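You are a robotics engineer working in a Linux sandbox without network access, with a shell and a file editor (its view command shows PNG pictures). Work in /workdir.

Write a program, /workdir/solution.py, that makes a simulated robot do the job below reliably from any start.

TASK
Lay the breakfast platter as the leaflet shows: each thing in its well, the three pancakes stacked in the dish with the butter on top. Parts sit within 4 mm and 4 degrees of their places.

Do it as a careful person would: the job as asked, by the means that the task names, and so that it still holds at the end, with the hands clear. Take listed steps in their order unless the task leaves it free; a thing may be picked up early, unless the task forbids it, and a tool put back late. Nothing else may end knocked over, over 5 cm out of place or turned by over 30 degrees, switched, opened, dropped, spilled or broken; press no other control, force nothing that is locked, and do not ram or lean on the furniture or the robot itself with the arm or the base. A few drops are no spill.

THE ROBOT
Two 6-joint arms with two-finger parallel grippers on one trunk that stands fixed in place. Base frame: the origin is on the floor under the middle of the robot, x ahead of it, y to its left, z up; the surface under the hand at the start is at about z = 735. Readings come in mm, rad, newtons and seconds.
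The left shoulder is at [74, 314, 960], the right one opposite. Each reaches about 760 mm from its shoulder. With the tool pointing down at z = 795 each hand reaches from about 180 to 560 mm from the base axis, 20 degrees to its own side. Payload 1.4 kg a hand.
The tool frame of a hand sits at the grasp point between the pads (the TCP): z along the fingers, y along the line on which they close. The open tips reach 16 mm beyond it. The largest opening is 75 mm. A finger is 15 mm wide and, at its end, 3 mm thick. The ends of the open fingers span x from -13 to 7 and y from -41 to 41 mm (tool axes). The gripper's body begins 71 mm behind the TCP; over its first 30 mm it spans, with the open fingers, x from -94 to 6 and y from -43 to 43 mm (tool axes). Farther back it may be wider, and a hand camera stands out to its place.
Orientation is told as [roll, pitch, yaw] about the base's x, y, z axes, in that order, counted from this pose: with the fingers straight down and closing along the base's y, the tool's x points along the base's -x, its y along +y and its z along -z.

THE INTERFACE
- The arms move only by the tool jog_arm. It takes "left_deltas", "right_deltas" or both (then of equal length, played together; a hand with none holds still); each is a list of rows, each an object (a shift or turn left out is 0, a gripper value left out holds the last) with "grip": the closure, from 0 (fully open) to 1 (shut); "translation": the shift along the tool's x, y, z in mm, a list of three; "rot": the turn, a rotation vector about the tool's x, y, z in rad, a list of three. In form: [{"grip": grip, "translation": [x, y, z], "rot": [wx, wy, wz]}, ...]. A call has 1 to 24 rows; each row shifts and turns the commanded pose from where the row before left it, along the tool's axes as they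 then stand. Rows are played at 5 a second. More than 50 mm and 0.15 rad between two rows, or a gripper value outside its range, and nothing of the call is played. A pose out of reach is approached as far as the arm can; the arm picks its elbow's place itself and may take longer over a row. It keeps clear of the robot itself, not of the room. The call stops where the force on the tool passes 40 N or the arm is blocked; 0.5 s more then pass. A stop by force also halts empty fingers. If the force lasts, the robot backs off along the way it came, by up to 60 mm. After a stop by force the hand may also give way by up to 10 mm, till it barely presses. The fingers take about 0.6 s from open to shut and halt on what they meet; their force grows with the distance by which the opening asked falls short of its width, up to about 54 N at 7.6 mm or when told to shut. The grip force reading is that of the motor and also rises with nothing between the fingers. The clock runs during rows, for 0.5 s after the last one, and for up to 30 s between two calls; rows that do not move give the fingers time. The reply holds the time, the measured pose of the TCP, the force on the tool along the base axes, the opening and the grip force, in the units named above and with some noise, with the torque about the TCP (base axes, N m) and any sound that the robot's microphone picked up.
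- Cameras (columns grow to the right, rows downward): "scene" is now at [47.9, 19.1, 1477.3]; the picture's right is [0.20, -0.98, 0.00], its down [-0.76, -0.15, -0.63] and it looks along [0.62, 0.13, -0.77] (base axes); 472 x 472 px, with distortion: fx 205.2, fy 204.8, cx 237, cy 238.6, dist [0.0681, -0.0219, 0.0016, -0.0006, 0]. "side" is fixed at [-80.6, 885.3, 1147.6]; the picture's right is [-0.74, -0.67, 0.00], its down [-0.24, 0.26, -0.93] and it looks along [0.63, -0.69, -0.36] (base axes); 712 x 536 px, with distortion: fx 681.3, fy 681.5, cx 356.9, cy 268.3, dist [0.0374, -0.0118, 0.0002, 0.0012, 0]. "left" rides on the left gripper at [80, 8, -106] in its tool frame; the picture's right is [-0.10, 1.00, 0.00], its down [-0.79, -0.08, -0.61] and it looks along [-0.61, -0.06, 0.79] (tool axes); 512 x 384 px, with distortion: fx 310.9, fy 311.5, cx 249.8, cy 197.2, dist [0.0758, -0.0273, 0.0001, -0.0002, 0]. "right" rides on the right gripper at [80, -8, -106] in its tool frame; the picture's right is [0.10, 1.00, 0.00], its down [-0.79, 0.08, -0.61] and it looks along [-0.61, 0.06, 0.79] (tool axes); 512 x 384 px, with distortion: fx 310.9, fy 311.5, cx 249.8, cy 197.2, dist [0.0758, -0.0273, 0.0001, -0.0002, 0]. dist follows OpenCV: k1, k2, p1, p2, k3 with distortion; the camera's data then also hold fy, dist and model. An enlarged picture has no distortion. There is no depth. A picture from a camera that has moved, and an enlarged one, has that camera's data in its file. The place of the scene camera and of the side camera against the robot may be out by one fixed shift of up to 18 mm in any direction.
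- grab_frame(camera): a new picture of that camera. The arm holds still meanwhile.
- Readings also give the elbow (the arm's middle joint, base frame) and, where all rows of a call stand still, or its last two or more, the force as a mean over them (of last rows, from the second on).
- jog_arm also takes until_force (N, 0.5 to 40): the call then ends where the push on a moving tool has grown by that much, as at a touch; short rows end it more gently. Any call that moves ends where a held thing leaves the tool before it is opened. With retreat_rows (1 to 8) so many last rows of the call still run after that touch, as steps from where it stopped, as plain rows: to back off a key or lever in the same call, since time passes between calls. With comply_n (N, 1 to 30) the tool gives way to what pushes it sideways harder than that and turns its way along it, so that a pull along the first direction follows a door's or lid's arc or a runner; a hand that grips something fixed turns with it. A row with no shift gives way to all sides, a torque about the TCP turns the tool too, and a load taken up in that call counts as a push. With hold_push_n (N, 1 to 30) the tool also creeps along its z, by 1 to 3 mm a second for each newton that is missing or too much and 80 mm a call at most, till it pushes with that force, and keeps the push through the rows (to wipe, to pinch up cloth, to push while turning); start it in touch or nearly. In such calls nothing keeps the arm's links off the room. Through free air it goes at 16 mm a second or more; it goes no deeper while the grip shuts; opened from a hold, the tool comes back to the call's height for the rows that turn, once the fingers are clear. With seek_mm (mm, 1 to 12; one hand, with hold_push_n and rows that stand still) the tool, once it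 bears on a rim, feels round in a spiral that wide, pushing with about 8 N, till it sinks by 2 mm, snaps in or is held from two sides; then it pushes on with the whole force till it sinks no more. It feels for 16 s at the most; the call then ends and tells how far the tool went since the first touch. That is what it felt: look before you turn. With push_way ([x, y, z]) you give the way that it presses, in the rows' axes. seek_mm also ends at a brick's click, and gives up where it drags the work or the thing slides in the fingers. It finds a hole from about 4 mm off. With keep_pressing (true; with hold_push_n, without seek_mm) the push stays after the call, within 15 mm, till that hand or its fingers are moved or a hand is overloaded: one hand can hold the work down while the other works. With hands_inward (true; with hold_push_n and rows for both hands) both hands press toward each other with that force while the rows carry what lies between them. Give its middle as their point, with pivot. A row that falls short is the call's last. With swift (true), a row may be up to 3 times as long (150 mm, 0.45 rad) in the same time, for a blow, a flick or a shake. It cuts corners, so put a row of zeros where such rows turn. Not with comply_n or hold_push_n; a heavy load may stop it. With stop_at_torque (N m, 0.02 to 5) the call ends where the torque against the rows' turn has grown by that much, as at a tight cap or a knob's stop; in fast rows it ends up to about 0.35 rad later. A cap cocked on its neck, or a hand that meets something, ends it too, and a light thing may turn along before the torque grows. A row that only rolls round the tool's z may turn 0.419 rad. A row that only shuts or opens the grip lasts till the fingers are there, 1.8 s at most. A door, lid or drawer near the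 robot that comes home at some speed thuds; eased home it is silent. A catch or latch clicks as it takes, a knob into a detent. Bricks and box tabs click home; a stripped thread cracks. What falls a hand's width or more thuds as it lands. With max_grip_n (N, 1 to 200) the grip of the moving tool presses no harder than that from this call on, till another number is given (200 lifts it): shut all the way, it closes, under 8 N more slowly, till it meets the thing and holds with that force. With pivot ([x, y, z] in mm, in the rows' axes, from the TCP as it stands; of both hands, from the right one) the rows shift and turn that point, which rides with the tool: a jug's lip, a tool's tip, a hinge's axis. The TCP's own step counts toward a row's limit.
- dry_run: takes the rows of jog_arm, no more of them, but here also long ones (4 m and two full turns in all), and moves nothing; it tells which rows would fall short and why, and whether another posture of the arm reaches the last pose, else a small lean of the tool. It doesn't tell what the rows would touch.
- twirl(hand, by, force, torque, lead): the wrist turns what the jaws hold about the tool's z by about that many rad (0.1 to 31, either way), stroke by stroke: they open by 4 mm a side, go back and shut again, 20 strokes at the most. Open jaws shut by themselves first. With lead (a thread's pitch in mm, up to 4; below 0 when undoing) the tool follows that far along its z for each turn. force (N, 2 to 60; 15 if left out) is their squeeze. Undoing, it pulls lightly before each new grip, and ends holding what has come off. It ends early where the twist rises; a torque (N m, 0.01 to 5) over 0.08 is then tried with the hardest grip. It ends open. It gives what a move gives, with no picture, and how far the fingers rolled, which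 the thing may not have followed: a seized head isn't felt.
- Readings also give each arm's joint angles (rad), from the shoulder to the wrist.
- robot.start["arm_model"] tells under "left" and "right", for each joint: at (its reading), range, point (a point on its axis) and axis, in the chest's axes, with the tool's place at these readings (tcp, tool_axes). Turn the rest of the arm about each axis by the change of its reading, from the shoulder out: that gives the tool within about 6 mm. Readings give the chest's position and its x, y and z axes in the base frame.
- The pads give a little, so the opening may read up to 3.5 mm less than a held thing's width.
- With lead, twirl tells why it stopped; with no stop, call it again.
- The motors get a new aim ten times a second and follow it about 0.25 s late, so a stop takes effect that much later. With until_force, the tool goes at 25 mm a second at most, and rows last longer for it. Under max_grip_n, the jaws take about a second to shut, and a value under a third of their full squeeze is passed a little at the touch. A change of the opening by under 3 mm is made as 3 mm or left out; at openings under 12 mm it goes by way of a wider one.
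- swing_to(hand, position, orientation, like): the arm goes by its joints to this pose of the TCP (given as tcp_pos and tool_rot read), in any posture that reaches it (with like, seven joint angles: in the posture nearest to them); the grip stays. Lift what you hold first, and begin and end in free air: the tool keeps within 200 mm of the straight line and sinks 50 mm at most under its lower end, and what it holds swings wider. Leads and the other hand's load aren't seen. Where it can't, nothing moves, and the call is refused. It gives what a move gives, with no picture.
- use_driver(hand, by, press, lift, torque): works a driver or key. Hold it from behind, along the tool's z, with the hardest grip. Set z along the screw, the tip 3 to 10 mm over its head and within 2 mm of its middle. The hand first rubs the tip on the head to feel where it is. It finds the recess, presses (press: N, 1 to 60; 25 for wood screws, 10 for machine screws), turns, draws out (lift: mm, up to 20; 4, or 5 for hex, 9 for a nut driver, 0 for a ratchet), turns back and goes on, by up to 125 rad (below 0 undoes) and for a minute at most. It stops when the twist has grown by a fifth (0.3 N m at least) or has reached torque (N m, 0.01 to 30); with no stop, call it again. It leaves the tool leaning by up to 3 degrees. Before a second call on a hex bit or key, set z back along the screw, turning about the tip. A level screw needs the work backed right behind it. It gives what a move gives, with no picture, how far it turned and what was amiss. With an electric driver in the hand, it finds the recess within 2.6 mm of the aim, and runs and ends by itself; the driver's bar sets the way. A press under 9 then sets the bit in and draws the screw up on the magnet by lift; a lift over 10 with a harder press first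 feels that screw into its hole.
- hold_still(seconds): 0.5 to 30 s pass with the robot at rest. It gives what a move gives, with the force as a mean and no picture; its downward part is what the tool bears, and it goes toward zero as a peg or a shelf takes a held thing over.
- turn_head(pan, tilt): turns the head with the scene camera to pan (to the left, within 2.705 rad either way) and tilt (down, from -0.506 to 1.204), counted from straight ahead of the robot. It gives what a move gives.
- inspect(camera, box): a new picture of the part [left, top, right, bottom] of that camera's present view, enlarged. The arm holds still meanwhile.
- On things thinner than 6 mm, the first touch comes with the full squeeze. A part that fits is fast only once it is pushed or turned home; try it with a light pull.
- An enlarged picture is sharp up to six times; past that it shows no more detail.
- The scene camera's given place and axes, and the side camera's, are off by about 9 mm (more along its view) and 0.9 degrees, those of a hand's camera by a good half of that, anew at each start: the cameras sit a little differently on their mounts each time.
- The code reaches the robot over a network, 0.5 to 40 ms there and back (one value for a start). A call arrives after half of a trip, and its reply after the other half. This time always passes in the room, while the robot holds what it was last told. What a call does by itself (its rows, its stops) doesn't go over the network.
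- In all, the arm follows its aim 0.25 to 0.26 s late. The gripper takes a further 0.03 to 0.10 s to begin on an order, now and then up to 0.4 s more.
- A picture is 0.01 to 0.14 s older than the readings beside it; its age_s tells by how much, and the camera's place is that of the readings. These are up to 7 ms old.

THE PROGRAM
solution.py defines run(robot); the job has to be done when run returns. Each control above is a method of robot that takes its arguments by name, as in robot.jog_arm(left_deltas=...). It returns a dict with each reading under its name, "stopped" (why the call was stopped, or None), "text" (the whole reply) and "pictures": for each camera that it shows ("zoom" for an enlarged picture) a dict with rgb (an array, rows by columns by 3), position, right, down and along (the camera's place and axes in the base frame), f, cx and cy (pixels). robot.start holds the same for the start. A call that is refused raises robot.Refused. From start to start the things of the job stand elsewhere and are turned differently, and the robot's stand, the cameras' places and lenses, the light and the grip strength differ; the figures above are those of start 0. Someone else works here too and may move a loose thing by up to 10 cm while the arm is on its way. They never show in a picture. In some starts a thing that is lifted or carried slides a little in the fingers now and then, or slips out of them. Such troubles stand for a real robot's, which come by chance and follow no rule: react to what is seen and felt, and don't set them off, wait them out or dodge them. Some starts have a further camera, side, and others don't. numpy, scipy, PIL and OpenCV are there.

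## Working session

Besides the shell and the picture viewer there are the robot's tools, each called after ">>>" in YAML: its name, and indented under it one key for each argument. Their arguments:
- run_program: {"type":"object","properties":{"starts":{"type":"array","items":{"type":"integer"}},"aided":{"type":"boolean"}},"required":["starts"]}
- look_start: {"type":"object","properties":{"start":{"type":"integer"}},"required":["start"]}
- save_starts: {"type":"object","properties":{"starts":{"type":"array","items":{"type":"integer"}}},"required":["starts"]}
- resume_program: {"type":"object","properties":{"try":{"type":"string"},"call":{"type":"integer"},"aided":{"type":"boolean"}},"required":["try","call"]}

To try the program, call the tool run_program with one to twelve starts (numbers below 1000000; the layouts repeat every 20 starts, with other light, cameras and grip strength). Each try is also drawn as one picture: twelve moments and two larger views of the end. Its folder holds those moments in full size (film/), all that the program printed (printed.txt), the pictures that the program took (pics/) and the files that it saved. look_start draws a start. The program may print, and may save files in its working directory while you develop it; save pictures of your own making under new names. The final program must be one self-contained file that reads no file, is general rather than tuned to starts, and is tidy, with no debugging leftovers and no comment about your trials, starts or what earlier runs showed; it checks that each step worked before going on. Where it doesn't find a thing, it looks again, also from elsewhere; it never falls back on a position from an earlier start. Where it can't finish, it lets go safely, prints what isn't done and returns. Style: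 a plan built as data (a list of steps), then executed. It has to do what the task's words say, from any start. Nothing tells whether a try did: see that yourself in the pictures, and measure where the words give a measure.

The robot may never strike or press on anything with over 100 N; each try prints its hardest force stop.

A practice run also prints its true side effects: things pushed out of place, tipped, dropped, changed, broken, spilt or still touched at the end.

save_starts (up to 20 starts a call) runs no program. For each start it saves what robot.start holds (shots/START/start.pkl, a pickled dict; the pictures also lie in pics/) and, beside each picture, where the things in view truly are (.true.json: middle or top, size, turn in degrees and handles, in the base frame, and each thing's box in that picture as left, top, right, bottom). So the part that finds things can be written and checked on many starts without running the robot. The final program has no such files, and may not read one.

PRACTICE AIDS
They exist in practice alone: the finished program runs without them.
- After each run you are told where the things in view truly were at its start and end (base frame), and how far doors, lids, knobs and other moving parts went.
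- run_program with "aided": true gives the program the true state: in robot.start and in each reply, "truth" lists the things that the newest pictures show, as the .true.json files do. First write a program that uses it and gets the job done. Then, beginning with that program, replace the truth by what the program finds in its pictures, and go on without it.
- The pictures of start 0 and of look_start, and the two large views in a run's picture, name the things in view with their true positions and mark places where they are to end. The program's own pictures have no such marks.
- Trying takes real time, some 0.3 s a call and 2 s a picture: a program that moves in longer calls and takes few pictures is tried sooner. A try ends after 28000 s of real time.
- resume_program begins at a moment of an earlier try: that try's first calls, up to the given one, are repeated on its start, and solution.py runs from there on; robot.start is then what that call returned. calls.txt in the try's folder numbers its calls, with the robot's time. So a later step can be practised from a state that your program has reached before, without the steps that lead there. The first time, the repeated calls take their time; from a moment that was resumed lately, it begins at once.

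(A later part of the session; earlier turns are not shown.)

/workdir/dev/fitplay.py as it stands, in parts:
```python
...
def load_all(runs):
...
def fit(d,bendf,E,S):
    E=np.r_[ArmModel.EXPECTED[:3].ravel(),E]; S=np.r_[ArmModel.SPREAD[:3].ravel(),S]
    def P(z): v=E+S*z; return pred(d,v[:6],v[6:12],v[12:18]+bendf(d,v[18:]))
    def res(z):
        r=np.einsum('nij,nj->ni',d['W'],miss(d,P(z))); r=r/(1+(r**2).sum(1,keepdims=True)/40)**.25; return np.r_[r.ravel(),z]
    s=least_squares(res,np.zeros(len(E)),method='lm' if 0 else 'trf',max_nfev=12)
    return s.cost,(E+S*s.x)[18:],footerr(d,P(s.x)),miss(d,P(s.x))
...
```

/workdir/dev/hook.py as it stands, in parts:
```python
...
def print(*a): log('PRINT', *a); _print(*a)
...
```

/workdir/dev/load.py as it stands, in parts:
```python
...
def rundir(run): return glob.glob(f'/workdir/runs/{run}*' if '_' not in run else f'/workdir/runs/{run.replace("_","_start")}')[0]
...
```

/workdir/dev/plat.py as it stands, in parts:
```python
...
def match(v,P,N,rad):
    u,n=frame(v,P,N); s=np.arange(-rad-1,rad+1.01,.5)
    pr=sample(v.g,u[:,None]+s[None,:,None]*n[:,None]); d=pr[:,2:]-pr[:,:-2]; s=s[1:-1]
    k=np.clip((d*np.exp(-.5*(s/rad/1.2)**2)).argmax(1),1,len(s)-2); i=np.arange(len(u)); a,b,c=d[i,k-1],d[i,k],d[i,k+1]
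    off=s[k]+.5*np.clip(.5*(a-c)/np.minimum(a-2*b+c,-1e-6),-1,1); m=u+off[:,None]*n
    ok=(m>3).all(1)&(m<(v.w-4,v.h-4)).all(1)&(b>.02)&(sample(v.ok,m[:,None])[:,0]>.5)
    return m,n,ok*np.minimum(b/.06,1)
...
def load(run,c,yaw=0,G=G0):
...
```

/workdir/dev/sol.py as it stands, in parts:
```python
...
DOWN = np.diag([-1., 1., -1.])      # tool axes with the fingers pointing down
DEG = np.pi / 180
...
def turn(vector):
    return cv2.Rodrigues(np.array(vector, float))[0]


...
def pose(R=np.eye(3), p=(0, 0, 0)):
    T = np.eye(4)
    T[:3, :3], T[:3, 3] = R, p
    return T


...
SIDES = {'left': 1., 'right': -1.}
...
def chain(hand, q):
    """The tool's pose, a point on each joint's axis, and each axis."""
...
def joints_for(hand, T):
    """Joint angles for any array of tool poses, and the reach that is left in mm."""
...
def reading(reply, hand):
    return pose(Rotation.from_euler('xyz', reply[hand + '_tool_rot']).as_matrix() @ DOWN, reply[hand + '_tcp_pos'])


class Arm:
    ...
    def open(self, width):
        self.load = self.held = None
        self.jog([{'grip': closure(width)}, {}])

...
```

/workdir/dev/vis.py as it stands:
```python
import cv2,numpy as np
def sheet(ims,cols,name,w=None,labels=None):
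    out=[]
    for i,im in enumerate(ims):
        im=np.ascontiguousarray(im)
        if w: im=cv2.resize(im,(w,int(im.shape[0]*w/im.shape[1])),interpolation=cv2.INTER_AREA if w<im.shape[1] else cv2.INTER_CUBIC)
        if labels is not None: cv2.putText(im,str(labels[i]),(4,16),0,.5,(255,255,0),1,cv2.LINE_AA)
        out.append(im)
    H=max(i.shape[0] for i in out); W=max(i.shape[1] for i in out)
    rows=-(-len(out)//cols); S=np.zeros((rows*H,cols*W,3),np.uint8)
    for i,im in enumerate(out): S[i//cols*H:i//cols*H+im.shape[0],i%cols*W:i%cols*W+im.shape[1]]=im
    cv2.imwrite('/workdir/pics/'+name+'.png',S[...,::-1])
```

```bash
cd /workdir && cat dev/fitplay.py dev/fitbody.py dev/mkanch.py dev/clear.py dev/p1.py
```

```text
import sys; sys.path.insert(0,'/workdir/dev')
from load import *
from scipy.optimize import least_squares
MASS={'dish':.2,'cup':.12,'cruet':.1,'pot':.08,'egg':.055,'egg cup':.04}
def vfwd(hand,q):
    s=SIDES[hand]; n=len(q)
    def R(ax,a): return Rotation.from_rotvec(np.outer(a,ax)).as_matrix()
    M=R((0,0,1),-s*q[:,0]); p=np.tile(shoulder(hand),(n,1))
    for off,J in (((20,0,0),R((0,1,0),q[:,1])),((0,0,264),R((0,1,0),q[:,2]-np.pi/2)),((245,0,60),R((0,1,0),q[:,3])),((74,0,0),R((0,0,1),s*(q[:,4]-np.pi/2))),((0,0,0),R((1,0,0),-s*q[:,5]))):
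        p=p+M@np.array(off,float); M=M@J
    M=M@rot_y(np.pi/2); T=np.tile(np.eye(4),(n,1,1)); T[:,:3,:3]=M; T[:,:3,3]=p+M@WRIST_TO_TCP; return T
def load_all(runs):
    out=[]
    for run in runs:
        for hand,(mount,rows,plat) in pickle.load(open(f'/workdir/dev/anch_{run}.pkl','rb')).items():
            rows=[r for r in rows if r[6] and np.abs(r[2]).max()<.07]
            d=dict(run=run,hand=hand,mount=mount,i=np.array([r[0] for r in rows]),q=np.array([r[1] for r in rows]),d=np.array([r[2] for r in rows]),C=np.array([r[3] for r in rows]),W=np.array([r[4] for r in rows]),load=[r[5] for r in rows])
            d['g']=np.array([gravity_torque(hand,q) for q in d['q']])
            gl=[]
            for q,l in zip(d['q'],d['load']):
                T,P,ax=chain(hand,q); gl.append((np.cross(T[:3,3]-P,-UP)*ax).sum(1)*9.81e-3*MASS.get(l,.02 if l else 0))
            d['gl']=np.array(gl); out.append(d)
    return out
def pred(d,base,mnt,bend):
    return twisted(np.eye(4),base,shoulder(d['hand']))@vfwd(d['hand'],d['q']+bend)@d['mount']@pose(turn(mnt[3:]),mnt[:3])
def miss(d,P):
    return np.c_[P[:,:3,3]-d['C'][:,:3,3],Rotation.from_matrix(P[:,:3,:3]@d['C'][:,:3,:3].transpose(0,2,1)).as_rotvec()]
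def footerr(d,P):
    f=apply(inverse(d['mount']),np.array([0,0,50.])); return (P[:,:3,:3]@f+P[:,:3,3])-(d['C'][:,:3,:3]@f+d['C'][:,:3,3])
def fit(d,bendf,E,S):
    E=np.r_[ArmModel.EXPECTED[:3].ravel(),E]; S=np.r_[ArmModel.SPREAD[:3].ravel(),S]
    def P(z): v=E+S*z; return pred(d,v[:6],v[6:12],v[12:18]+bendf(d,v[18:]))
    def res(z):
        r=np.einsum('nij,nj->ni',d['W'],miss(d,P(z))); r=r/(1+(r**2).sum(1,keepdims=True)/40)**.25; return np.r_[r.ravel(),z]
    s=least_squares(res,np.zeros(len(E)),method='lm' if 0 else 'trf',max_nfev=12)
    return s.cost,(E+S*s.x)[18:],footerr(d,P(s.x)),miss(d,P(s.x))
if __name__=='__main__':
    D=load_all(['017_1','017_2','017_3','017_18'])
    E0,S0=ArmModel.EXPECTED[3:].ravel(),ArmModel.SPREAD[3:].ravel()
    def old(d,v): return v[:6]*d['g']+v[6:12]*np.tanh(d['d']/.004)
    def lin(d,v): return v[:6]*(d['g']+d['gl'])+v[6:12]*np.tanh(d['d']/.004)+v[12:18]*d['d']/.015
    def mk(kp,t0):
        def f(d,v):
            tau=d['g']+d['gl']-np.array([80,80,80,kp,kp,kp])*d['d']; return v[:6]*tau+v[6:12]*np.tanh(tau/np.array([.3,.3,.3,t0,t0,t0]))
        return f
    ms={'old':(old,E0,S0),'lin':(lin,np.r_[E0,np.zeros(6)],np.r_[S0,[.1*DEG]*6])}
    for kp in (5,10,20):
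        for t0 in (.03,.1): ms[f'tau{kp},{t0}']=(mk(kp,t0),DEG*np.r_[.05,.055,.03,.3,.3,.3,[.15]*6],DEG*np.r_[.05,.03,.06,.35,.35,.35,[.15]*6])
    for nm,(f,E,S) in ms.items():
        R=[fit(d,f,E,S) for d in D]; e=np.vstack([r[2] for r in R])
        print(nm,'cost %.0f'%sum(r[0] for r in R),'rms',np.sqrt((e**2).mean(0)),'med',np.median(np.linalg.norm(e[:,:2],axis=1)).round(2),np.round(np.mean([r[1] for r in R],0)/DEG,3).tolist(),flush=True)
import sys; sys.path.insert(0,'/workdir/dev')
from load import *
import re
D=[]
for s in (1,2):
    for h,T,t in pickle.load(open(f'/workdir/runs/018_start{s}/exp.pkl','rb'))['dry']:
        m=re.search(r'short by ([\d.]+) mm and ([\d.]+) rad',t); row=re.search(r'short: row ([\d, ]+)',t)
        D.append((h,T,float(m.group(1)) if m else 0,float(m.group(2)) if m else 0,bool(m),row.group(1).strip() if row else ''))
hand=[d[0] for d in D]; T=np.array([d[1] for d in D]); bad=np.array([d[4] for d in D]); short=np.array([d[2] for d in D])
sg=np.array([SIDES[h] for h in hand]); Q=np.array([joints_for(h,t)[0] for h,t in zip(hand,T)])
M=np.array([motor_centres(h,q,t) for h,q,t in zip(hand,Q,T)])
def slab(p,c=(27,0,835),h=(128,440,30)): return np.linalg.norm(np.maximum(np.abs(p-c)-h,0),axis=-1)
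def col(p):
    r=np.hypot(p[...,0]-60,np.abs(p[...,1])-300); return np.hypot(r,np.maximum(np.abs(p[...,2]-930)-65,0))
if __name__=='__main__':
    import collections; print(collections.Counter(d[5] for d in D))
    parts={'cam':apply(T,BODY_POINTS[46:]),'body':apply(T,BODY_POINTS[:46]),'fing':finger_points(T,np.full(len(T),75.)),'mot':M}
    F={}
    for n,p in parts.items(): F[n+'_slab']=slab(p).min(1); F[n+'_col']=col(p).min(1)
    for n,f in F.items():
        ok=np.sort(f[~bad]); print(n,'smallest among ok',ok[[0,2,5,10,30]].round(0))
    thr={n:np.sort(f[~bad])[3] for n,f in F.items()}
    left=bad.copy()
    for n,f in F.items(): print(n,'explains',(bad&(f<thr[n])).sum()); left&=~(f<thr[n])
    print('unexplained',left.sum(),'of',bad.sum())
    names=list(F)
    print(names)
    for k in np.flatnonzero(left)[:40]: print(hand[k][0],T[k,:3,3].round(),short[k],D[k][3],np.array([F[n][k] for n in names]).round())
import sys; sys.path.insert(0,'/workdir/dev')
from load import *
for run in sys.argv[1:]:
    rows={'left':[],'right':[]}; plat=None
    for i,f in states(run,'anchor'):
        job,(arm,view)=f(); w=job.world
        if plat is None:
            plat=w.platter; cal={h:[(0,q,d,c,W,None,True) for q,d,c,W in m.sightings] for h,m in job.models.items()}; mounts={h:m.told_mount for h,m in job.models.items()}
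        hiding=view.blockers+[t.triangles() for t in w.others() if w.on_platter(t.pose,60)]
        if view.sees(apply(w.platter,PLATTER_EDGES[0]),hiding).sum()<60: continue
        fit=fit_platter(view,w.platter,(5,4,3,2,1.5,1,.7),hiding,lambda T:pull_toward(T,w.platter,4,.8*DEG))
        if fit.match[0]<.7: continue
        lever=np.eye(6); lever[:3,3:]=np.cross(np.eye(3),view.pose[:3,3]-fit.pose[:3,3])
        cov=np.linalg.inv(lever.T@fit.information@lever)+np.diag([.35]*3+[.07*DEG]*3)**2
        rows[arm.hand].append((i,arm.q,arm.aim-arm.q,plat@inverse(fit.pose)@view.pose,np.linalg.cholesky(np.linalg.inv(cov)).T,arm.load and arm.load.kind,arm.in_step))
    pickle.dump({h:(mounts[h],cal[h]+rows[h],plat) for h in rows},open(f'/workdir/dev/anch_{run}.pkl','wb')); print(run,{h:len(r) for h,r in rows.items()})
"""python clear.py RUN a b [limit]: per call, least distance of hand parts (at call ends and along rows) from things"""
import sys; sys.path.insert(0,'/workdir/dev')
from load import *
from scipy.spatial import cKDTree
run,a,b=sys.argv[1],int(sys.argv[2]),int(sys.argv[3]); lim=float(sys.argv[4]) if len(sys.argv)>4 else 12
(st,calls),snaps=data(run)
job=None; k0=None
for i in range(a,b+1):
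    n,k,r=calls[i-1]
    if n!='jog_arm': continue
    idx=max(j for j,(c,nm,_) in enumerate(snaps) if c<i)
    if idx!=k0:
        job=unpack(run,snaps[min(idx+1,len(snaps)-1)][2])[0]; k0=idx
        trees=[(t,cKDTree(t.points())) for t in job.world.others()]
    hand='left' if 'left_deltas' in k else 'right'; arm=job.arms[hand]
    T=reading(r,hand); path=[T]
    for row in k[hand+'_deltas'][::-1]:
        S=pose(turn(row.get('rot',(0,0,0))),row.get('translation',(0,0,0)))
        path+= [T@inverse(pose(turn(np.array(row.get('rot',(0,0,0)))*.5),np.array(row.get('translation',(0,0,0)))*.5)),T@inverse(S)]; T=path[-1]
    out={}
    for P in path:
        q=joints_for(hand,P)[0]; W=arm.model.tool(q,0*q)
        _,piv,_=chain(hand,q); piv=apply(arm.model.base(),piv)
        parts={'fing':(finger_points(W,r[hand+'_opening']),0),'body':(apply(W,BODY_POINTS[:46]),0),'cam':(apply(W,BODY_POINTS[46:]),0),'motor':(motor_centres(hand,q,W),42),'fore':(np.linspace(piv[2],piv[3],10),35)}
        for t,tree in trees:
            for nm,(p,rad) in parts.items():
                d=tree.query(p)[0].min()-rad
                if d<lim and d<out.get((t.kind,nm),99): out[t.kind,nm]=d
    if out: print(i,hand[0],len(path)//2,np.array(r[hand+'_contact_force']),' '.join(f'{a}/{b}:{d:.0f}' for (a,b),d in out.items()))
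from dset import *
import sys
REFP=pickle.load(open('refposes.pkl','rb'))
ORDER=['dish','pancake','pancake','pancake','butter','egg cup','cruet','pot','egg','lid','cup','napkin','spoon','fork']
def goal(kind,n,P):
    z=SHAPES[kind].height/2-5; R=np.eye(3)
    if kind in ROUND_WELLS: x,y=ROUND_WELLS[kind][:2]
    if kind in SLOTS: x,y=SLOTS[kind][:2]
    if kind in('pancake','butter'): x,y=-40,0; z+=9.9+24*(n if kind=='pancake' else 3)
    if kind=='egg': x,y=62,-135; z+=24
    if kind=='lid': x,y=74,40; z+=34
    if kind=='cup': R=rot_z(-np.pi/2)
    if kind=='napkin': R=rot_y(np.pi/2); z=11
    return P@pose(R,(x,y,z))
for k in map(int,sys.argv[1:]):
    W=pickle.load(open(f'/tmp/W{k}.pkl','rb')); W.level(); found=W.things
    W.things=[Thing(*o) for o in REFP[k]]; models={h:MODELS[k,h] for h in SIDES}; out=[]; t0=time.time(); n=0
    for kind in set(ORDER):
        if sum(t.kind==kind for t in W.things)<ORDER.count(kind): W.things+=[Thing(kind,t.pose) for t in found if t.kind==kind and t.pose is not None and all(np.linalg.norm(t.pose[:3,3]-o.pose[:3,3])>20 for o in W.things)]; out.append('+'+kind)
    for kind in ORDER:
        th=next((t for t in W.things if t.kind==kind and not t.placed),None)
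        if th is None: out.append('MISSING '+kind); continue
        if kind=='napkin': a=th.pose[:3,2]*np.sign(th.pose[0,2]); th.pose=pose(rot_z(np.arctan2(a[1],a[0]))@rot_y(np.arccos(a[2])),th.pose[:3,3])
        G=goal(kind,n,W.platter); n+=kind=='pancake'; s=kind[:4]+':'
        try:
            for i in range(5):
                m=plan_move(W,models,th,G); s+=m.hand[0].upper()
                if i==0: c=m.cost
                th.pose=m.target
                if m.final: break
            s+='%.0f'%c
        except Trouble as e: s+='**FAIL**'
        th.pose=G; th.placed=True; out.append(s)
    print(k,' '.join(out),'%.0fs'%(time.time()-t0),flush=True)
```

```bash
cd /workdir && for r in 1 18 2 3; do echo == $r; grep -E "\] (pick|above|down|seek|error)" runs/017_start$r/log.txt | awk '/pick/{k=$3" "$4; keep=($3=="dish"||$3=="egg"&&$4=="cup"||$3=="cruet"||$3=="pot"||$3=="lid"||$3=="cup")} keep{ if($2=="pick") printf "\n%s %s", $1,k; else {$1=""; printf " |%s", $0}}' | cut -c1-210; echo; done
```

```text
== 1

[80] dish left | above [ 0.2 -0.6 0. ] | down [-4.5 1.4 -4.5] | seek [ 2. -0.8 0.8] 246.60 | error dish [-0.9 0.9 0.3] 0.08
[456] egg cup | above [-0.2 -1. -1.1] | down [ 0.5 -1.1 0.4] | error egg cup [-1.2 0.4 0. ] 0.40
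[489] cruet right | above [-1.8 0.6 3. ] | down [-1.7 -1.1 -5.1] | seek [-3.7 -2.4 -5.3] 786.20 | error cruet [211.9 19.9 -34.1] 90.01
[541] pot right | above [ 1.1 1.2 -0.7] | down [ 0.5 0.5 -0.6] | error pot [-1.5 0.6 -0. ] 0.19
[632] lid right | above [ 0.1 -0.6 1.1] | down [ 0.4 0.3 -0.6] | error lid [-0.9 -0.1 1.3] 3.32
[666] lid left | above [-0.5 0. 1.4] | down [-0.7 0.4 -2.2] | seek [-1.7 0.1 -1.1] 1086.20 | error lid [-0.6 -0.7 0. ] 0.01
[707] cup right | above [ 0.4 0. -0.8] | down [-0.9 -1.1 -4.4] | seek [-1.4 0.2 -3.9] 1150.40 | error cup [-0.1 -0.2 3.5] 7.45
[737] cup right | above [-0.2 -0.1 0.6] | down [ 0.5 0.2 -5.7] | seek [-0. 0.3 -6. ] 1198.70 | error cup [-0.1 0.4 3.8] 8.22
[772] cup right
[790] cup right
[822] cup right | above [ 7.3 3.4 -4.9] | down [ 5.8 4.2 -6.7] | error cup [ 0.9 -35.8 7.1] 88.63

== 18

[85] dish left | above [-0.4 0.6 -0.4] | down [ 1. -1. -1.3] | error dish [-0.4 1.1 0.2] 0.36
[336] egg cup | above [ 0.1 0.6 -0.1] | down [-0.8 0.7 -1.4] | error egg cup [ 0.5 -0.2 0.1] 0.27
[368] cruet right | above [-0.3 0.2 0.5] | down [ 1.3 -0.3 -0.3] | error cruet [-0.3 -1.2 -0. ] 0.36
[397] pot right | above [0.8 1. 3.4] | down [ 1.3 1.2 -0.6] | error pot [-0.9 -0. -0.1] 0.26
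[510] lid right | above [0.2 0.1 0.5] | down [ 0.3 0.1 -1.3] | error lid [-0.9 0.5 0.6] 3.09
[541] cup right | above [-0.3 -0.6 1. ] | down [ 0.7 0. -1.3] | error cup [-1.5 0.7 0.1] 0.05

== 2

[75] dish left | above [-0.4 0.1 1.2] | down [-0.9 -0.7 -0.5] | error dish [0.9 0.9 0.1] 0.20
[302] egg cup | above [ 2. -1.5 0.6] | down [-0.7 0.7 -0.8] | error egg cup [1.4 0.9 0. ] 0.49
[339] cruet right | above [-1.2 -0.2 1.7] | down [ 2.4 1.5 -3.7] | seek [ 0.2 -0.3 -4.3] 514.80 | error cruet [ 0.6 -0.3 -0.3] 0.40
[379] pot right | above [ 0.5 0.4 -0.6] | down [ 0. 0.3 -1.6] | error pot [ 0.1 0.9 -0. ] 0.06
[687] lid right | above [-0. -0.6 -1.6] | down [ 1.1 0.3 -0. ] | error lid [1.1 1.4 0. ] 2.79

== 3

[76] dish left | above [ 5. -0.8 0.4] | down [ 6.5 -4.1 -3.9] | seek [ 6.5 -3.1 -3. ] 244.20 | error dish [-6. 2.2 4.4] 1.05
[113] dish left | above [-0.6 -0. -0.6] | down [ 0.6 0.2 -1.9] | error dish [-0.3 1.3 0.3] 0.29
[378] egg cup | above [ 1. -0.5 2.2] | down [ 1.7 0.5 -0.6] | error egg cup [-0.3 -0.3 -0.1] 0.25
[412] cruet right | above [0. 2. 2.8] | down [ 0.1 -0.1 -1.7] | error cruet [-0.5 0.1 -0.2] 0.36
[451] pot right | above [0.1 0.6 0.6] | down [ 0.7 0.2 -0.4] | error pot [-0.3 -0.2 0. ] 0.30
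[691] lid right | above [ 0.1 -0.6 -0.2] | down [1.4 1.3 0.7] | error lid [ 0.3 -0.8 0.7] 2.90
[716] cup right | above [ 0. 0.7 -1.1] | down [ 0.7 1.4 -0.3] | error cup [-0.1 -0.2 0.1] 0.13
```

```bash
cd /workdir/dev && cat > f5.py <<'E'
from fitplay import *
D=load_all(['017_1','017_2','017_3','017_18'])
def mk(gl,kp,t0,t1):
    def f(d,v):
        tau=d['g']+gl*d['gl']-np.array([80,80,80,kp,kp,kp])*d['d']; return v[:6]*tau+v[6:12]*np.tanh(tau/np.array([t1,t1,t1,t0,t0,t0]))
    return f
for a in ((1,10,.1,.3),(0,10,.1,.3),(0,10,.05,.1),(0,10,.2,.3)):
    R=[fit(d,mk(*a),DEG*np.r_[.07,.043,.024,.335,.40,.34,[.13]*6],DEG*np.r_[.04,.02,.02,.2,.2,.2,[.07]*6]) for d in D]; e=np.vstack([r[2] for r in R])
    print(a,'cost %.0f'%sum(r[0] for r in R),'rms',np.sqrt((e**2).mean(0)),'med',np.median(np.linalg.norm(e[:,:2],axis=1)).round(2),np.round(np.mean([r[1] for r in R],0)/DEG,3).tolist(),np.round(np.std([r[1] for r in R],0)/DEG,3).tolist(),flush=True)
E
time python f5.py
```

```text
(1, 10, 0.1, 0.3) cost 699 rms [0.67 0.67 0.43] med 0.63 [0.083, 0.043, 0.024, 0.335, 0.404, 0.367, 0.1, 0.131, 0.128, 0.116, 0.092, 0.136] [0.022, 0.002, 0.011, 0.123, 0.101, 0.124, 0.051, 0.003, 0.004, 0.042, 0.052, 0.066]
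(0, 10, 0.1, 0.3) cost 697 rms [0.67 0.67 0.43] med 0.63 [0.083, 0.043, 0.024, 0.337, 0.404, 0.368, 0.1, 0.131, 0.127, 0.119, 0.092, 0.136] [0.022, 0.002, 0.01, 0.124, 0.097, 0.123, 0.051, 0.003, 0.004, 0.041, 0.051, 0.066]
(0, 10, 0.05, 0.1) cost 725 rms [0.68 0.67 0.43] med 0.64 [0.111, 0.043, 0.024, 0.366, 0.425, 0.386, 0.064, 0.131, 0.129, 0.096, 0.078, 0.125] [0.03, 0.002, 0.01, 0.121, 0.094, 0.132, 0.038, 0.003, 0.004, 0.031, 0.051, 0.062]
(0, 10, 0.2, 0.3) cost 700 rms [0.67 0.67 0.43] med 0.63 [0.083, 0.043, 0.024, 0.301, 0.387, 0.404, 0.1, 0.131, 0.127, 0.154, 0.114, 0.161] [0.022, 0.002, 0.01, 0.122, 0.086, 0.149, 0.05, 0.003, 0.004, 0.049, 0.044, 0.069]
real	0m3.122s
user	0m5.116s
sys	0m0.067s
```

```bash
cd /workdir/dev && cat > aims.py <<'E'
import sys; sys.path.insert(0,'/workdir/dev')
from load import *
def trace(run):
    """per call: hand, rows, q before, aim before, aim after, q after"""
    st,calls=pickle.load(open(rundir(run)+'/calls.pkl','rb'))
    cmd={h:reading(st,h) for h in SIDES}; q={h:joints_for(h,cmd[h])[0] for h in SIDES}; out={}
    for i,(n,k,r) in enumerate(calls,1):
        if 'refused' in r: continue
        if n=='swing_to':
            h=k['hand']; cmd[h]=pose(Rotation.from_euler('xyz',k['orientation']).as_matrix()@DOWN,k['position']); q[h]=joints_for(h,reading(r,h))[0]
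        if n!='jog_arm': continue
        h='left' if 'left_deltas' in k else 'right'; a0=joints_for(h,cmd[h])[0]
        for row in k[h+'_deltas']: cmd[h]=cmd[h]@pose(turn(row.get('rot',(0,0,0))),row.get('translation',(0,0,0)))
        q1=joints_for(h,reading(r,h))[0]
        out[i]=(h,k[h+'_deltas'],q[h],a0,joints_for(h,cmd[h])[0],q1,r); q[h]=q1
    return out
if __name__=='__main__':
    np.set_printoptions(precision=0,formatter={'float':lambda x:'%4.0f'%x})
    t=trace(sys.argv[1])
    for i in range(int(sys.argv[2]),int(sys.argv[3])+1):
        if i in t:
            h,rows,q0,a0,a1,q1,r=t[i]; print(i,'%2d'%len(rows),'cmdlead',1e3*(a1-q0),'dq',1e3*(q1-q0),'lead',1e3*(a1-q1))
E
python aims.py 017_3 412 432; echo; python aims.py 017_2 302 322; echo; python aims.py 017_18 397 418
```

```text
412  1 cmdlead [  -5   18    2   -8    3   -6] dq [   0    0    0    0    0    0] lead [  -5   18    2   -8    3   -6]
413  5 cmdlead [  -2  -85  -42  102    2   -2] dq [   0  -50  -14   94   -1    0] lead [  -2  -35  -28    8    3   -2]
414 17 cmdlead [ 609  518 -979  406   87  197] dq [ 612  488 -931  415   82  182] lead [  -3   29  -48   -9    5   15]
416  6 cmdlead [ -14   29   68 -131   -0   14] dq [  -8   10   55  -98   -0    1] lead [  -6   20   13  -33    0   13]
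417  1 cmdlead [  -4   22    9  -49    0    9] dq [   0    2    9  -13    1    1] lead [  -4   20    0  -36   -1    8]
418  1 cmdlead [  -3   14    0  -49   -1    6] dq [  -0    5   -4   -9    1    0] lead [  -3    9    4  -40   -2    5]
419  1 cmdlead [  -2  -16    3  -49   -1    4] dq [   1   -3    3  -24    1   -2] lead [  -3  -13    0  -25   -2    5]
420  1 cmdlead [  -2  -17    0   17   -1    4] dq [   1   -0    0    9   -1    0] lead [  -3  -17    0    8   -0    4]
421  1 cmdlead [  -4  -20    0   12   -0    3] dq [  -1    2   -3    8    1    0] lead [  -3  -22    3    4   -1    2]
422  1 cmdlead [  -2  -24    2    3   -1    2] dq [   0   -2    4    5    0   -1] lead [  -3  -22   -1   -3   -1    2]
423  1 cmdlead [  -2  -24   -1  -18   -0    2] dq [  -0   -0    0    0   -0   -0] lead [  -1  -24   -1  -18   -0    2]
424  1 cmdlead [  -1  -26   -1  -29  -10    1] dq [   1    1   -2    1    0    0] lead [  -2  -27    1  -30  -10    1]
425  1 cmdlead [  -1  -28    1  -40   -7    1] dq [  -1   -0    1  -13   -0    1] lead [  -0  -28    0  -27   -6   -0]
426  1 cmdlead [   5   21   11  -38  -10   -0] dq [   4    3    9  -16   -2   -1] lead [   1   18    2  -23   -8    1]
427  1 cmdlead [   1   23    1  -28   -6    0] dq [  -1    2   -1    2   -1    0] lead [   1   21    3  -30   -5    0]
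428  1 cmdlead [   1   25    2  -35   -4    0] dq [   1    0    0  -10    3    2] lead [  -0   24    1  -25   -6   -2]
429  1 cmdlead [  -4   28    1   10   -4   -1] dq [  -2    2    1   -0   -2   -1] lead [  -2   26    0   11   -3   -0]
430  1 cmdlead [  -4   28    0   15   -2   -0] dq [  -1    0    5    2    1   -1] lead [  -4   28   -5   13   -3    1]
431  1 cmdlead [  -2   19   -3    9   -2    1] dq [   1   -1    1   -1    0    1] lead [  -3   20   -4   10   -2    0]
432  1 cmdlead [  -4   14   -3    7   -2    0] dq [  -1   -2    2   -1    1    1] lead [  -3   16   -5    7   -2   -1]

302  1 cmdlead [   2   12   28  -15   -9    2] dq [   0    0    0    0    0    0] lead [   2   12   28  -15   -9    2]
303  5 cmdlead [   0  -76  -46   97   -7    1] dq [  -1  -39  -42   94   -1    1] lead [   1  -38   -3    3   -5    0]
304 18 cmdlead [ 908  480 -888  132  377 1324] dq [ 904  468 -904  139  358 1309] lead [   4   12   17   -7   19   16]
306  5 cmdlead [ -15   26  103 -107    7   15] dq [ -14   12   76  -77   -0    2] lead [  -1   13   27  -30    7   13]
307  1 cmdlead [   6   17   19  -40  -12    9] dq [   1    2   -2   -2   -5   -1] lead [   5   14   21  -37   -7   10]
308  1 cmdlead [   8   16   15  -44  -14    7] dq [   2    0    3  -12   -3    1] lead [   6   16   11  -32  -11    6]
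309  1 cmdlead [   7   11    8  -22  -15    4] dq [   1    1   -3    2   -3    1] lead [   6   10   11  -24  -12    4]
310  1 cmdlead [   8    7    8  -17   -9    3] dq [  -0   -1   -5   -0   -4   -2] lead [   8    8   13  -17   -4    5]
311  1 cmdlead [   9   17    9   13   -3    3] dq [   2    1   -1   12    1    0] lead [   7   15   10    1   -4    3]
312  1 cmdlead [   5   18    7  -11    9    2] dq [  -0    4   -5    5    4    2] lead [   5   14   12  -17    5    1]
313  1 cmdlead [   4    9    9  -22    3    0] dq [  -2   -1   -8   -2   -2   -2] lead [   5   10   16  -19    5    2]
314  1 cmdlead [   7   18   18   10    3    2] dq [   1    5   -3   14    1    1] lead [   6   13   21   -4    3    0]
315  1 cmdlead [   7   16   15  -15    2    0] dq [   1    8   -8    6   -1   -0] lead [   6    8   23  -21    3    1]
316  1 cmdlead [   6   22   26  -38   10    1] dq [   1   -1    7  -19    1    0] lead [   6   24   19  -19    9    1]
317  1 cmdlead [   4   31   22  -26   12    0] dq [  -2    9   -5    2   -1    1] lead [   6   22   27  -27   13   -0]
318  1 cmdlead [   7   26   29  -33    9   -0] dq [   1   -2    5   -7    1   -1] lead [   6   28   24  -26    8    1]
319  1 cmdlead [   4   31   25  -28   10    1] dq [  -0    6    2   -7    1    2] lead [   4   26   24  -21    9   -1]
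320  1 cmdlead [   2   10    6   -6    5   -1] dq [  -2    2   -9    8   -1   -1] lead [   5    7   15  -14    5    0]
321  2 cmdlead [   5    7   15  -14    5    0] dq [   0   -2    4   -4   -0   -1] lead [   5    9   11  -10    6    1]
322  8 cmdlead [   1  -61 -166  203    4    1] dq [  -2  -23 -174  199   -1    0] lead [   3  -38    8    4    5    1]

397  1 cmdlead [  -1    5    1  -12   10   -2] dq [  -0    0   -0    0    0   -0] lead [  -1    4    1  -12   10   -2]
398  5 cmdlead [   0  -59  -52   85    8   -1] dq [   2  -14  -30   68    1    0] lead [  -2  -45  -22   17    7   -1]
399 22 cmdlead [ 631 -103 -157   22   36 -763] dq [ 630  -72 -140   19   52 -745] lead [   1  -31  -18    3  -16  -17]
400 21 cmdlead [ 458   63  137 -361 -242 -718] dq [ 453   42  122 -345 -229 -705] lead [   5   20   15  -16  -13  -13]
402  4 cmdlead [   5   35   67  -87  -10  -13] dq [   1   16   53  -67   -0    0] lead [   5   18   15  -20  -10  -13]
403  1 cmdlead [   6   20   10  -30   -7   -9] dq [   0    7    5   -6    1   -0] lead [   5   14    5  -24   -8   -9]
404  1 cmdlead [   6  -17    4  -32  -10   -6] dq [   0   -1    3  -19   -1    1] lead [   6  -16    0  -13   -9   -7]
405  1 cmdlead [   4  -20  -11   12  -11   -5] dq [  -0   -0   -0   -3    1    0] lead [   5  -20  -10   15  -11   -5]
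406  1 cmdlead [   3  -24   -7   21  -14   -3] dq [  -1   -1    2    7   -1    0] lead [   4  -23   -9   14  -13   -3]
407  1 cmdlead [   5  -27  -11   10  -15   -2] dq [   1   -1    0    0    0    1] lead [   4  -26  -11    9  -16   -3]
408  1 cmdlead [   5  -30  -13    7  -18   -2] dq [  -0   -0    1   -1   -4   -0] lead [   5  -29  -13    8  -14   -2]
409  1 cmdlead [   4  -33  -15    5  -10   -1] dq [  -1    0   -1    1   -0   -1] lead [   4  -33  -14    4  -10   -1]
410  1 cmdlead [   5  -36  -16    3   -7   -0] dq [   1    0   -1    0    1    1] lead [   4  -36  -15    3   -8   -1]
411  1 cmdlead [   3  -40  -10    2   -6   -1] dq [  -0    1   -2    1   -0   -0] lead [   3  -40   -8    0   -5   -1]
412  1 cmdlead [   4   20   11  -19   -4   -0] dq [   1   -0    6   -8   -0   -1] lead [   4   20    5  -11   -4    0]
413  1 cmdlead [   3   26   11  -19   -3    0] dq [  -0    7    2   -4    0    1] lead [   3   18    9  -15   -3   -1]
414  1 cmdlead [   2   20    6  -22   -2   -0] dq [  -0    3   -3    1    1    1] lead [   2   17   10  -23   -3   -2]
415  1 cmdlead [   2   10    6   -6   -3   -2] dq [   0   -1    1   -1   -0    0] lead [   2   10    5   -4   -3   -2]
416  2 cmdlead [   2   10    5   -4   -3   -2] dq [  -1   -0    1   -0   -0   -1] lead [   3   11    4   -4   -3   -2]
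417  8 cmdlead [   1  -86 -121  181   -1   -1] dq [  -1  -46 -106  169   -0   -2] lead [   2  -40  -15   13   -1    1]
418  2 cmdlead [   2  -40  -15   13   -1    1] dq [   1    0   -2    3    2    2] lead [   1  -40  -13   10   -3   -0]
```

```bash
cd /workdir/dev && cat > f6.py <<'E'
from aims import *
np.set_printoptions(precision=3,suppress=True)
for run in ('017_1','017_18','017_2','017_3'):
  t=trace(run)
  for hand in SIDES:
    X=[];Y=[]
    for i,(h,rows,q0,a0,a1,q1,r) in t.items():
        if i>300: break
        if h!=hand or np.abs(a1-q1).max()>.07: continue
        T,P,ax=chain(h,q1); F=np.array(r[h+'_contact_force']); M=np.array(r[h+'_ft_torque'])
        tau=(ax*(M+np.cross(T[:3,3]-P,F))).sum(1); X.append(a1-q1); Y.append(tau)
    X=np.array(X);Y=np.array(Y)
    if len(X)<20: continue
    k=[np.polyfit(X[:,j],Y[:,j],1) for j in range(6)]
    print(run,hand,len(X),'kp',np.array([a[0] for a in k]).round(1),'off',np.array([a[1] for a in k]).round(2),'res mrad',np.array([1e3*np.std(Y[:,j]-np.polyval(k[j],X[:,j]))/abs(k[j][0]) for j in range(6)]).round(1))
E
python f6.py; python - <<'E'
import json,glob
for k in range(20):
    d=json.load(open(glob.glob(f'/workdir/shots/{k}/pics/*scene*.true.json')[0]))
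    th=d if isinstance(d,list) else d.get('things',d)
    if k==0: print(str(th)[:900])
E
```

```text
017_1 left 209 kp [-38129.6 -20545.3 -56663.8   7712.1   -496.1    549.7] off [ -3.61 174.61 369.33 263.47  20.81   3.18] res mrad [  8.2  41.5  15.7 103.7 247.3 169.4]
017_1 right 42 kp [-24133.3   1699.7  -7304.3  35350.7   4464.5   1719. ] off [-14.47 150.64 654.54 805.73  88.77  71.93] res mrad [ 16.6 515.4 220.2  30.2  34.9  96.6]
017_18 left 226 kp [-44306.6 -26085.9 -44902.4  -6459.     673.4   -117.1] off [ -77.72   -5.4  -366.43   86.46   -1.27   28.38] res mrad [  6.4  37.3  19.8 139.6 217.3 867.1]
017_18 right 22 kp [-25616.1  11622.5 -75238.4  22463.2   3017.8   -364.9] off [-223.29   88.45  -51.37   76.31   41.67   17.65] res mrad [ 22.5  53.1  10.3  51.   63.5 403.7]
017_2 left 231 kp [-19477.6 -11979.8 -61049.5   4472.3   -823.8   2730.9] off [ 94.34  11.52 803.56 261.3   -9.43 -22.89] res mrad [ 12.4  46.6  11.7 161.5 138.   29.1]
017_3 left 208 kp [-27001.1 -18686.1 -60424.9   2590.2  -1304.4  -1161. ] off [-51.78 120.13 108.12 279.48  -6.12 -12.68] res mrad [ 12.9  40.2  12.2 294.7 107.  104. ]
017_3 right 27 kp [-23388.    5714.2 -74450.6  31299.6   3195.5   1320.7] off [ -41.79   44.88 -513.6  -154.04   -0.69  -21.78] res mrad [ 24.1 147.4   8.6  35.5  55.8 120.4]
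[{'name': 'breakfast platter', 'centre': [465.0, 125.0, 742.0], 'size': [360.0, 230.0, 15.0], 'yaw': -90.0, 'tilt': 0, 'foot_top_z': [735.0, 750.0], 'box': [180, 242, 279, 308]}, {'name': 'blue pancake dish', 'centre': [618.0, 548.0, 755.0], 'size': [132.0, 132.0, 27.0], 'yaw': -99.0, 'tilt': 8, 'foot_top_z': [732.0, 779.0], 'box': [134, 215, 165, 236]}, {'name': 'mini pancake', 'centre': [324.0, 535.0, 755.0], 'size': [55.0, 55.0, 24.0], 'yaw': -53.0, 'tilt': 0, 'foot_top_z': [743.0, 767.0], 'box': [108, 275, 126, 291]}, {'name': 'mini pancake', 'centre': [404.0, 396.0, 755.0], 'size': [55.0, 55.0, 24.0], 'yaw': 53.0, 'tilt': 0, 'foot_top_z': [743.0, 767.0], 'box': [154, 264, 169, 279]}, {'name': 'mini pancake', 'centre': [305.0, 440.0, 755.0], 'size': [55.0, 55.0, 24.0], 'yaw': -10.0, 'tilt': 0, 'foot_top_z': [743.0, 767.0], 'box': [129, 284, 147, 301]}, {'name': 'butter cube', 'centre
```

```bash
cd /workdir/dev && sed -i 's/np.cross(T\[:3,3\]-P,F)/np.cross(T[:3,3]-P,F)\/1e3/' f6.py && python f6.py; python - <<'E'
import json,glob
for k in range(20):
    d=json.load(open(glob.glob(f'/workdir/shots/{k}/pics/*scene*.true.json')[0]))
    p=[t for t in d if 'platter' in t['name']][0]; e=[t for t in d if t['name'].endswith('egg')]
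    print(k,p['centre'][:2],p['yaw'],[(t['centre'],t['tilt']) for t in e], [(t['name'][-6:],t['tilt']) for t in d if 8<t['tilt'] and 'leaf' not in t['name'] and not t['name'].endswith('egg')])
print([t['name'] for t in d])
E
grep -h "short\|reach" runs/017_start*/printed.txt ../runs/017_start*/printed.txt 2>/dev/null | sort | uniq -c; python - <<'E'
import pickle,re,collections
c=collections.Counter()
for s in (1,18,2,3):
    st,calls=pickle.load(open(f'/workdir/runs/017_start{s}/calls.pkl','rb'))
    for n,k,r in calls:
        if 'refused' in r: c['REF '+r['refused'][:150]]+=1
        elif n in('jog_arm','swing_to'):
            for l in r['text'].split('\n'):
                if not re.match(r'(time|left_|right_|chest|head)',l): c[re.sub(r'-?[\d.]+','#',l)[:260]]+=1
for k,v in c.most_common(): print(v,k)
E
```

```text
017_1 left 209 kp [-40.  -20.1 -55.3   4.5  -4.   -2.5] off [-0.    0.17  0.36  0.25  0.01  0.  ] res mrad [  7.9  41.4  15.9 176.5  30.9  38.8]
017_1 right 42 kp [-24.4   1.2  -7.8  31.8   0.8  -0.9] off [-0.01  0.13  0.65  0.77  0.07  0.07] res mrad [ 16.3 702.9 201.4  33.  174.9 192.1]
017_18 left 226 kp [-53.9 -33.8 -59.    4.6  -2.8  -2.7] off [-0.08  0.01 -0.5   0.04  0.    0.01] res mrad [  5.6  35.7  15.2 178.6  47.7  37.7]
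017_18 right 22 kp [-27.3  11.3 -74.3  20.7  -0.9  -2.7] off [-0.22  0.1  -0.04  0.08  0.04  0.01] res mrad [ 20.7  53.1  10.4  55.1 200.8  56. ]
017_2 left 231 kp [-21.4 -11.5 -59.9   0.8  -4.4   0.6] off [ 0.11  0.03  0.81  0.24 -0.   -0.02] res mrad [ 11.4  47.5  11.9 865.8  26.4 134.5]
017_3 left 208 kp [-27.  -18.4 -60.3  -0.5  -5.6  -4.2] off [-0.06  0.16  0.15  0.29 -0.02 -0.01] res mrad [  12.8   41.3   12.2 1407.    24.9   29.6]
017_3 right 27 kp [-28.4   6.  -73.3  28.5  -0.3  -1. ] off [-0.03  0.07 -0.49 -0.14 -0.   -0.02] res mrad [ 19.6 135.8   8.9  39.3 614.9 157.1]
      1     raise Trouble(f'the {self.hand} arm stopped: {self.reply["stopped"] or "out of reach"}')
      1     self.follow([within_reach(self.model, np.array([twisted(start, s * step, start[:3, 3]) for s in np.linspace(0, 1, 6)]))], 10, grip)
      1 <run_path>.Trouble: the right arm stopped: out of reach
      3 butter: the left arm stopped: out of reach
      2 fork: the right arm stopped: out of reach
      2 spoon: the right arm stopped: out of reach
2400 left joints allow a turn about the tool's z of: [#, #]
1495 right joints allow a turn about the tool's z of: [#, #]
5 the left forearm leant on something, up to # N
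4 the right tool went since the first touch: [#, #, #]
4 right hand out of reach, approached as far as the arm can: row # (row #: the arm would meet the robot's body; short by # mm and # rad)
3 the left tool went since the first touch: [#, #, #]
3 left hand out of reach, approached as far as the arm can: row # (row #: the arm would meet the robot's body; short by # mm and # rad)
3 stopped in row # (right hand): the held thing left the tool; the commanded pose is now the measured one
1 stopped in row # (left hand): it sank and bears again, or is held from two sides; the commanded pose is now the measured one
1 right hand out of reach, approached as far as the arm can: row # (row #: joint # at its end (# is at the shoulder); short by # mm and # rad)
1 REF it found no way there; nothing movedTraceback (most recent call last):
  File "<stdin>", line 4, in <module>
TypeError: string indices must be integers, not 'str'
```

```bash
cd /workdir/dev && python - <<'E'
import json,glob
for k in range(20):
    d=json.load(open(sorted(glob.glob(f'/workdir/shots/{k}/pics/*scene*.true.json'))[0]))
    p=[t for t in d if 'platter' in t['name']][0]; e=[t for t in d if t['name'].endswith('egg')]
    print(k,p['centre'][:2],p['yaw'],[(t['centre'],t['tilt']) for t in e], [(t['name'][-6:],t['tilt']) for t in d if 8<t['tilt'] and 'leaf' not in t['name'] and not t['name'].endswith('egg')])
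print([t['name'] for t in d])
E
grep -hE "error (egg |butter|napkin|spoon|fork|panc)" ../runs/017_start*/log.txt | grep -v "egg cup" | cut -c1-60 | paste - - | head -40
```

```text
[138] error pancake [-2.6  6.6 -0.4] 0.74	[166] error pancake [-2.1  5.   0.1] 0.04
[196] error pancake [-3.3  4.3 -0.1] 0.04	[234] error pancake [-3.4  6.6 -0.1] 0.04
[283] error pancake [-2.7 -0.4 -0.3] 0.03	[318] error pancake [-1.8  0.7 14.3] 48.99
[348] error pancake [ 0.7 -0.5  0.1] 0.01	[373] error pancake [9.  7.1 3.2] 5.93
[401] error pancake [-1.7  0.4 -0.1] 0.02	[445] error butter [-0.7 -2.9 -0.1] 0.56
[614] error egg [-0.9  0.2  0.2] 1.26	[133] error pancake [ 0.3  4.7 -0.1] 0.02
[161] error pancake [-1.3 -1.5 -0.2] 0.03	[193] error pancake [ 0.9 -0.5  0.1] 0.01
[234] error pancake [8.6 2.6 7.7] 11.93	[269] error pancake [ 0.7  1.1 -0.2] 0.03
[308] error butter [-151.6  184.3  -88.4] 91.66	[466] error egg [0.7 0.2 0.8] 9.35
[499] error egg [ 0.8 -1.4  0.9] 1.59	[597] error napkin [-2.5  1.1  5.2] 1.23
[635] error napkin [-0.2  0.2  3.9] 1.35	[664] error napkin [-1.4  0.4  4. ] 1.33
[703] error napkin [-1.7 -0.4  4.5] 1.47	[738] error napkin [-2.6  1.2  2.9] 1.10
[771] error napkin [-2.1 -1.   4.3] 1.42	[807] error napkin [-1.2 -0.6  3.8] 1.34
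[844] error spoon [  70.1 -151.3   -2.8] 0.80	[114] error pancake [ 1.8  4.6 -1.2] 0.60
[142] error pancake [-1.5  6.2 -0. ] 0.03	[172] error pancake [-3.9  0.2 -0.2] 0.02
[200] error pancake [-4.   1.9 -0.1] 0.03	[233] error pancake [-5.6  1.6 -0. ] 0.03
[261] error pancake [-5.2  1.7  0. ] 0.04	[294] error pancake [-5.7 -1.  -0. ] 0.04
[459] error egg [-122.7   -9.1  -33.7] 99.95	[489] error egg [-130.8   -4.1  -33.8] 106.69
[556] error egg [-121.6   -8.5  -34.5] 107.72	[598] error egg [-127.9   -1.1  -33.9] 108.21
[638] error egg [-127.    -2.4  -33.8] 101.37	[676] error egg [-128.1   -3.   -34.9] 98.35
[1044] error napkin [0.5 2.1 7.2] 0.71	[1085] error napkin [ 2.8 -0.5  3.5] 2.53
[1125] error napkin [1.6 0.6 4.4] 1.27	[1163] error napkin [1.  1.3 3.8] 1.57
[1201] error napkin [0.2 1.4 6.1] 0.66	[1234] error napkin [ 2.7 -0.1  3.9] 1.75
[1275] error napkin [1.2 0.1 4.5] 1.02	[1308] error spoon [-1.3  0.2  0.1] 0.50
[1343] error fork [-137.1 -313.9    7.6] 88.99	[1395] error fork [-3.9  1.3  5.8] 0.70
[1431] error fork [-6.1  0.9  8.5] 2.56	[1482] error fork [-5.1  0.1  4.9] 2.16
[1523] error fork [5.  0.1 0. ] 0.72	[169] error pancake [-2.8 -3.6 -0.3] 0.02
[207] error pancake [-0.8 -2.  -0.3] 0.04	[245] error pancake [ 1.9  0.  14.8] 50.35
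[524] error egg [-123.8  -10.1  -34.8] 101.91	[597] error egg [-188.7  162.4  -33.7] 108.34
[773] error napkin [-1.2 -1.5  5.1] 1.82	[805] error napkin [-0.7  0.   4.6] 1.42
[846] error napkin [-0.8 -0.3  4.4] 1.38	[878] error napkin [-0.3  1.9  4.6] 1.67
[916] error napkin [-0.4 -1.5  4.4] 1.65	[950] error napkin [1.2 0.7 2.3] 1.23
[982] error spoon [  11.7 -281.    -2.5] 0.65	[1013] error spoon [-5.9 -0.9  7.9] 1.01
[1055] error spoon [-6.9 -2.7  7. ] 4.38	[1095] error spoon [11.3  0.3 -0. ] 1.26
[1166] error fork [ -50.1 -401.4   -1. ] 3.80	[1203] error fork [ -78.5 -364.4   -1.6] 30.66
[1234] error fork [-7.7  1.   7.1] 5.07	Traceback (most recent call last):
  File "<stdin>", line 4, in <module>
TypeError: string indices must be integers, not 'str'
```

```bash
cd /workdir/dev && ls ../shots/0 ../shots/0/pics; python - <<'E'
import json,glob
for k in range(20):
    d=json.load(open(sorted(glob.glob(f'/workdir/shots/{k}/pics/*scene*.true.json'))[0]))
    if isinstance(d,dict): d=[v for v in d.values() if isinstance(v,list)][0]
    p=[t for t in d if 'platter' in t['name']][0]; e=[t for t in d if t['name'].endswith('egg')]
    print(k,p['centre'][:2],p['yaw'],[(t['centre'],t['tilt']) for t in e], [(t['name'][-6:],t['tilt']) for t in d if 8<t['tilt'] and 'leaf' not in t['name'] and not t['name'].endswith('egg')])
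print([t['name'] for t in d])
E
```

```text
../shots/0:
pics
start.pkl

../shots/0/pics:
000_left.json
000_left.png
000_left.true.json
000_right.json
000_right.png
000_right.true.json
000_scene.json
000_scene.png
000_scene.true.json
000_side.json
000_side.png
000_side.true.json
0 [465.0, 125.0] -90.0 [([613.0, 310.0, 755.0], 100)] [(' cruet', 90)]
1 [415.0, 25.0] -90.0 [([340.0, 221.0, 763.0], 42)] [('ancake', 20)]
2 [413.0, 66.0] -90.0 [([580.0, 197.0, 755.0], 109)] []
3 [465.0, 75.0] -90.0 [([296.0, 266.0, 755.0], 98)] [('r cube', 26)]
4 [365.0, 75.0] -90.0 [([299.0, 272.0, 767.0], 5)] [(' cruet', 90), ('am pot', 18)]
5 [515.0, 25.0] -90.0 [([375.0, 215.0, 762.0], 0)] [('r cube', 28), (' cruet', 90)]
6 [465.0, -25.0] -90.0 [([562.0, 219.0, 774.0], 0)] []
7 [365.0, 75.0] -90.0 [([486.0, 265.0, 758.0], 71)] [('r cube', 21), ('ot lid', 27)]
8 [465.0, 75.0] -90.0 [([327.0, 244.0, 762.0], 0)] [('r cube', 27), ('am pot', 16), ('ot lid', 22)]
9 [406.0, -32.0] -91.0 [([436.0, 276.0, 770.0], 0)] [(' cruet', 90)]
10 [365.0, -25.0] -90.0 [([436.0, 192.0, 770.0], 0)] [('am pot', 17)]
11 [469.0, 119.0] -88.0 [([565.0, 384.0, 770.0], 0)] [('ancake', 17)]
12 [365.0, -25.0] -90.0 [([494.0, 186.0, 770.0], 0)] [('r cube', 27), ('am pot', 24)]
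13 [515.0, 75.0] -90.0 [([652.0, 206.0, 754.0], 109)] [('r cube', 32), ('am pot', 15)]
14 [365.0, 25.0] -90.0 [([537.0, 235.0, 755.0], 108)] []
15 [353.0, -29.0] -92.0 [([275.0, 174.0, 767.0], 30)] [('r cube', 28), (' cruet', 90)]
16 [470.0, -79.0] -90.0 [([592.0, 110.0, 756.0], 85)] []
17 [446.0, 74.0] -90.0 [([605.0, 244.0, 755.0], 98)] [('ancake', 20), ('ancake', 19)]
18 [422.0, -23.0] -89.0 [([402.0, 124.0, 772.0], 8)] [('ancake', 15), ('am pot', 19)]
19 [420.0, 28.0] -91.0 [([513.0, 275.0, 774.0], 0)] [(' cruet', 90), ('ot lid', 18)]
['breakfast platter', 'blue pancake dish', 'mini pancake', 'mini pancake', 'mini pancake', 'butter cube', 'white egg cup', 'boiled egg', 'blue coffee cup', 'corked syrup cruet', 'white jam pot', 'jam pot lid', 'rolled red napkin', 'dessert fork', 'egg spoon', 'green prep board']
```

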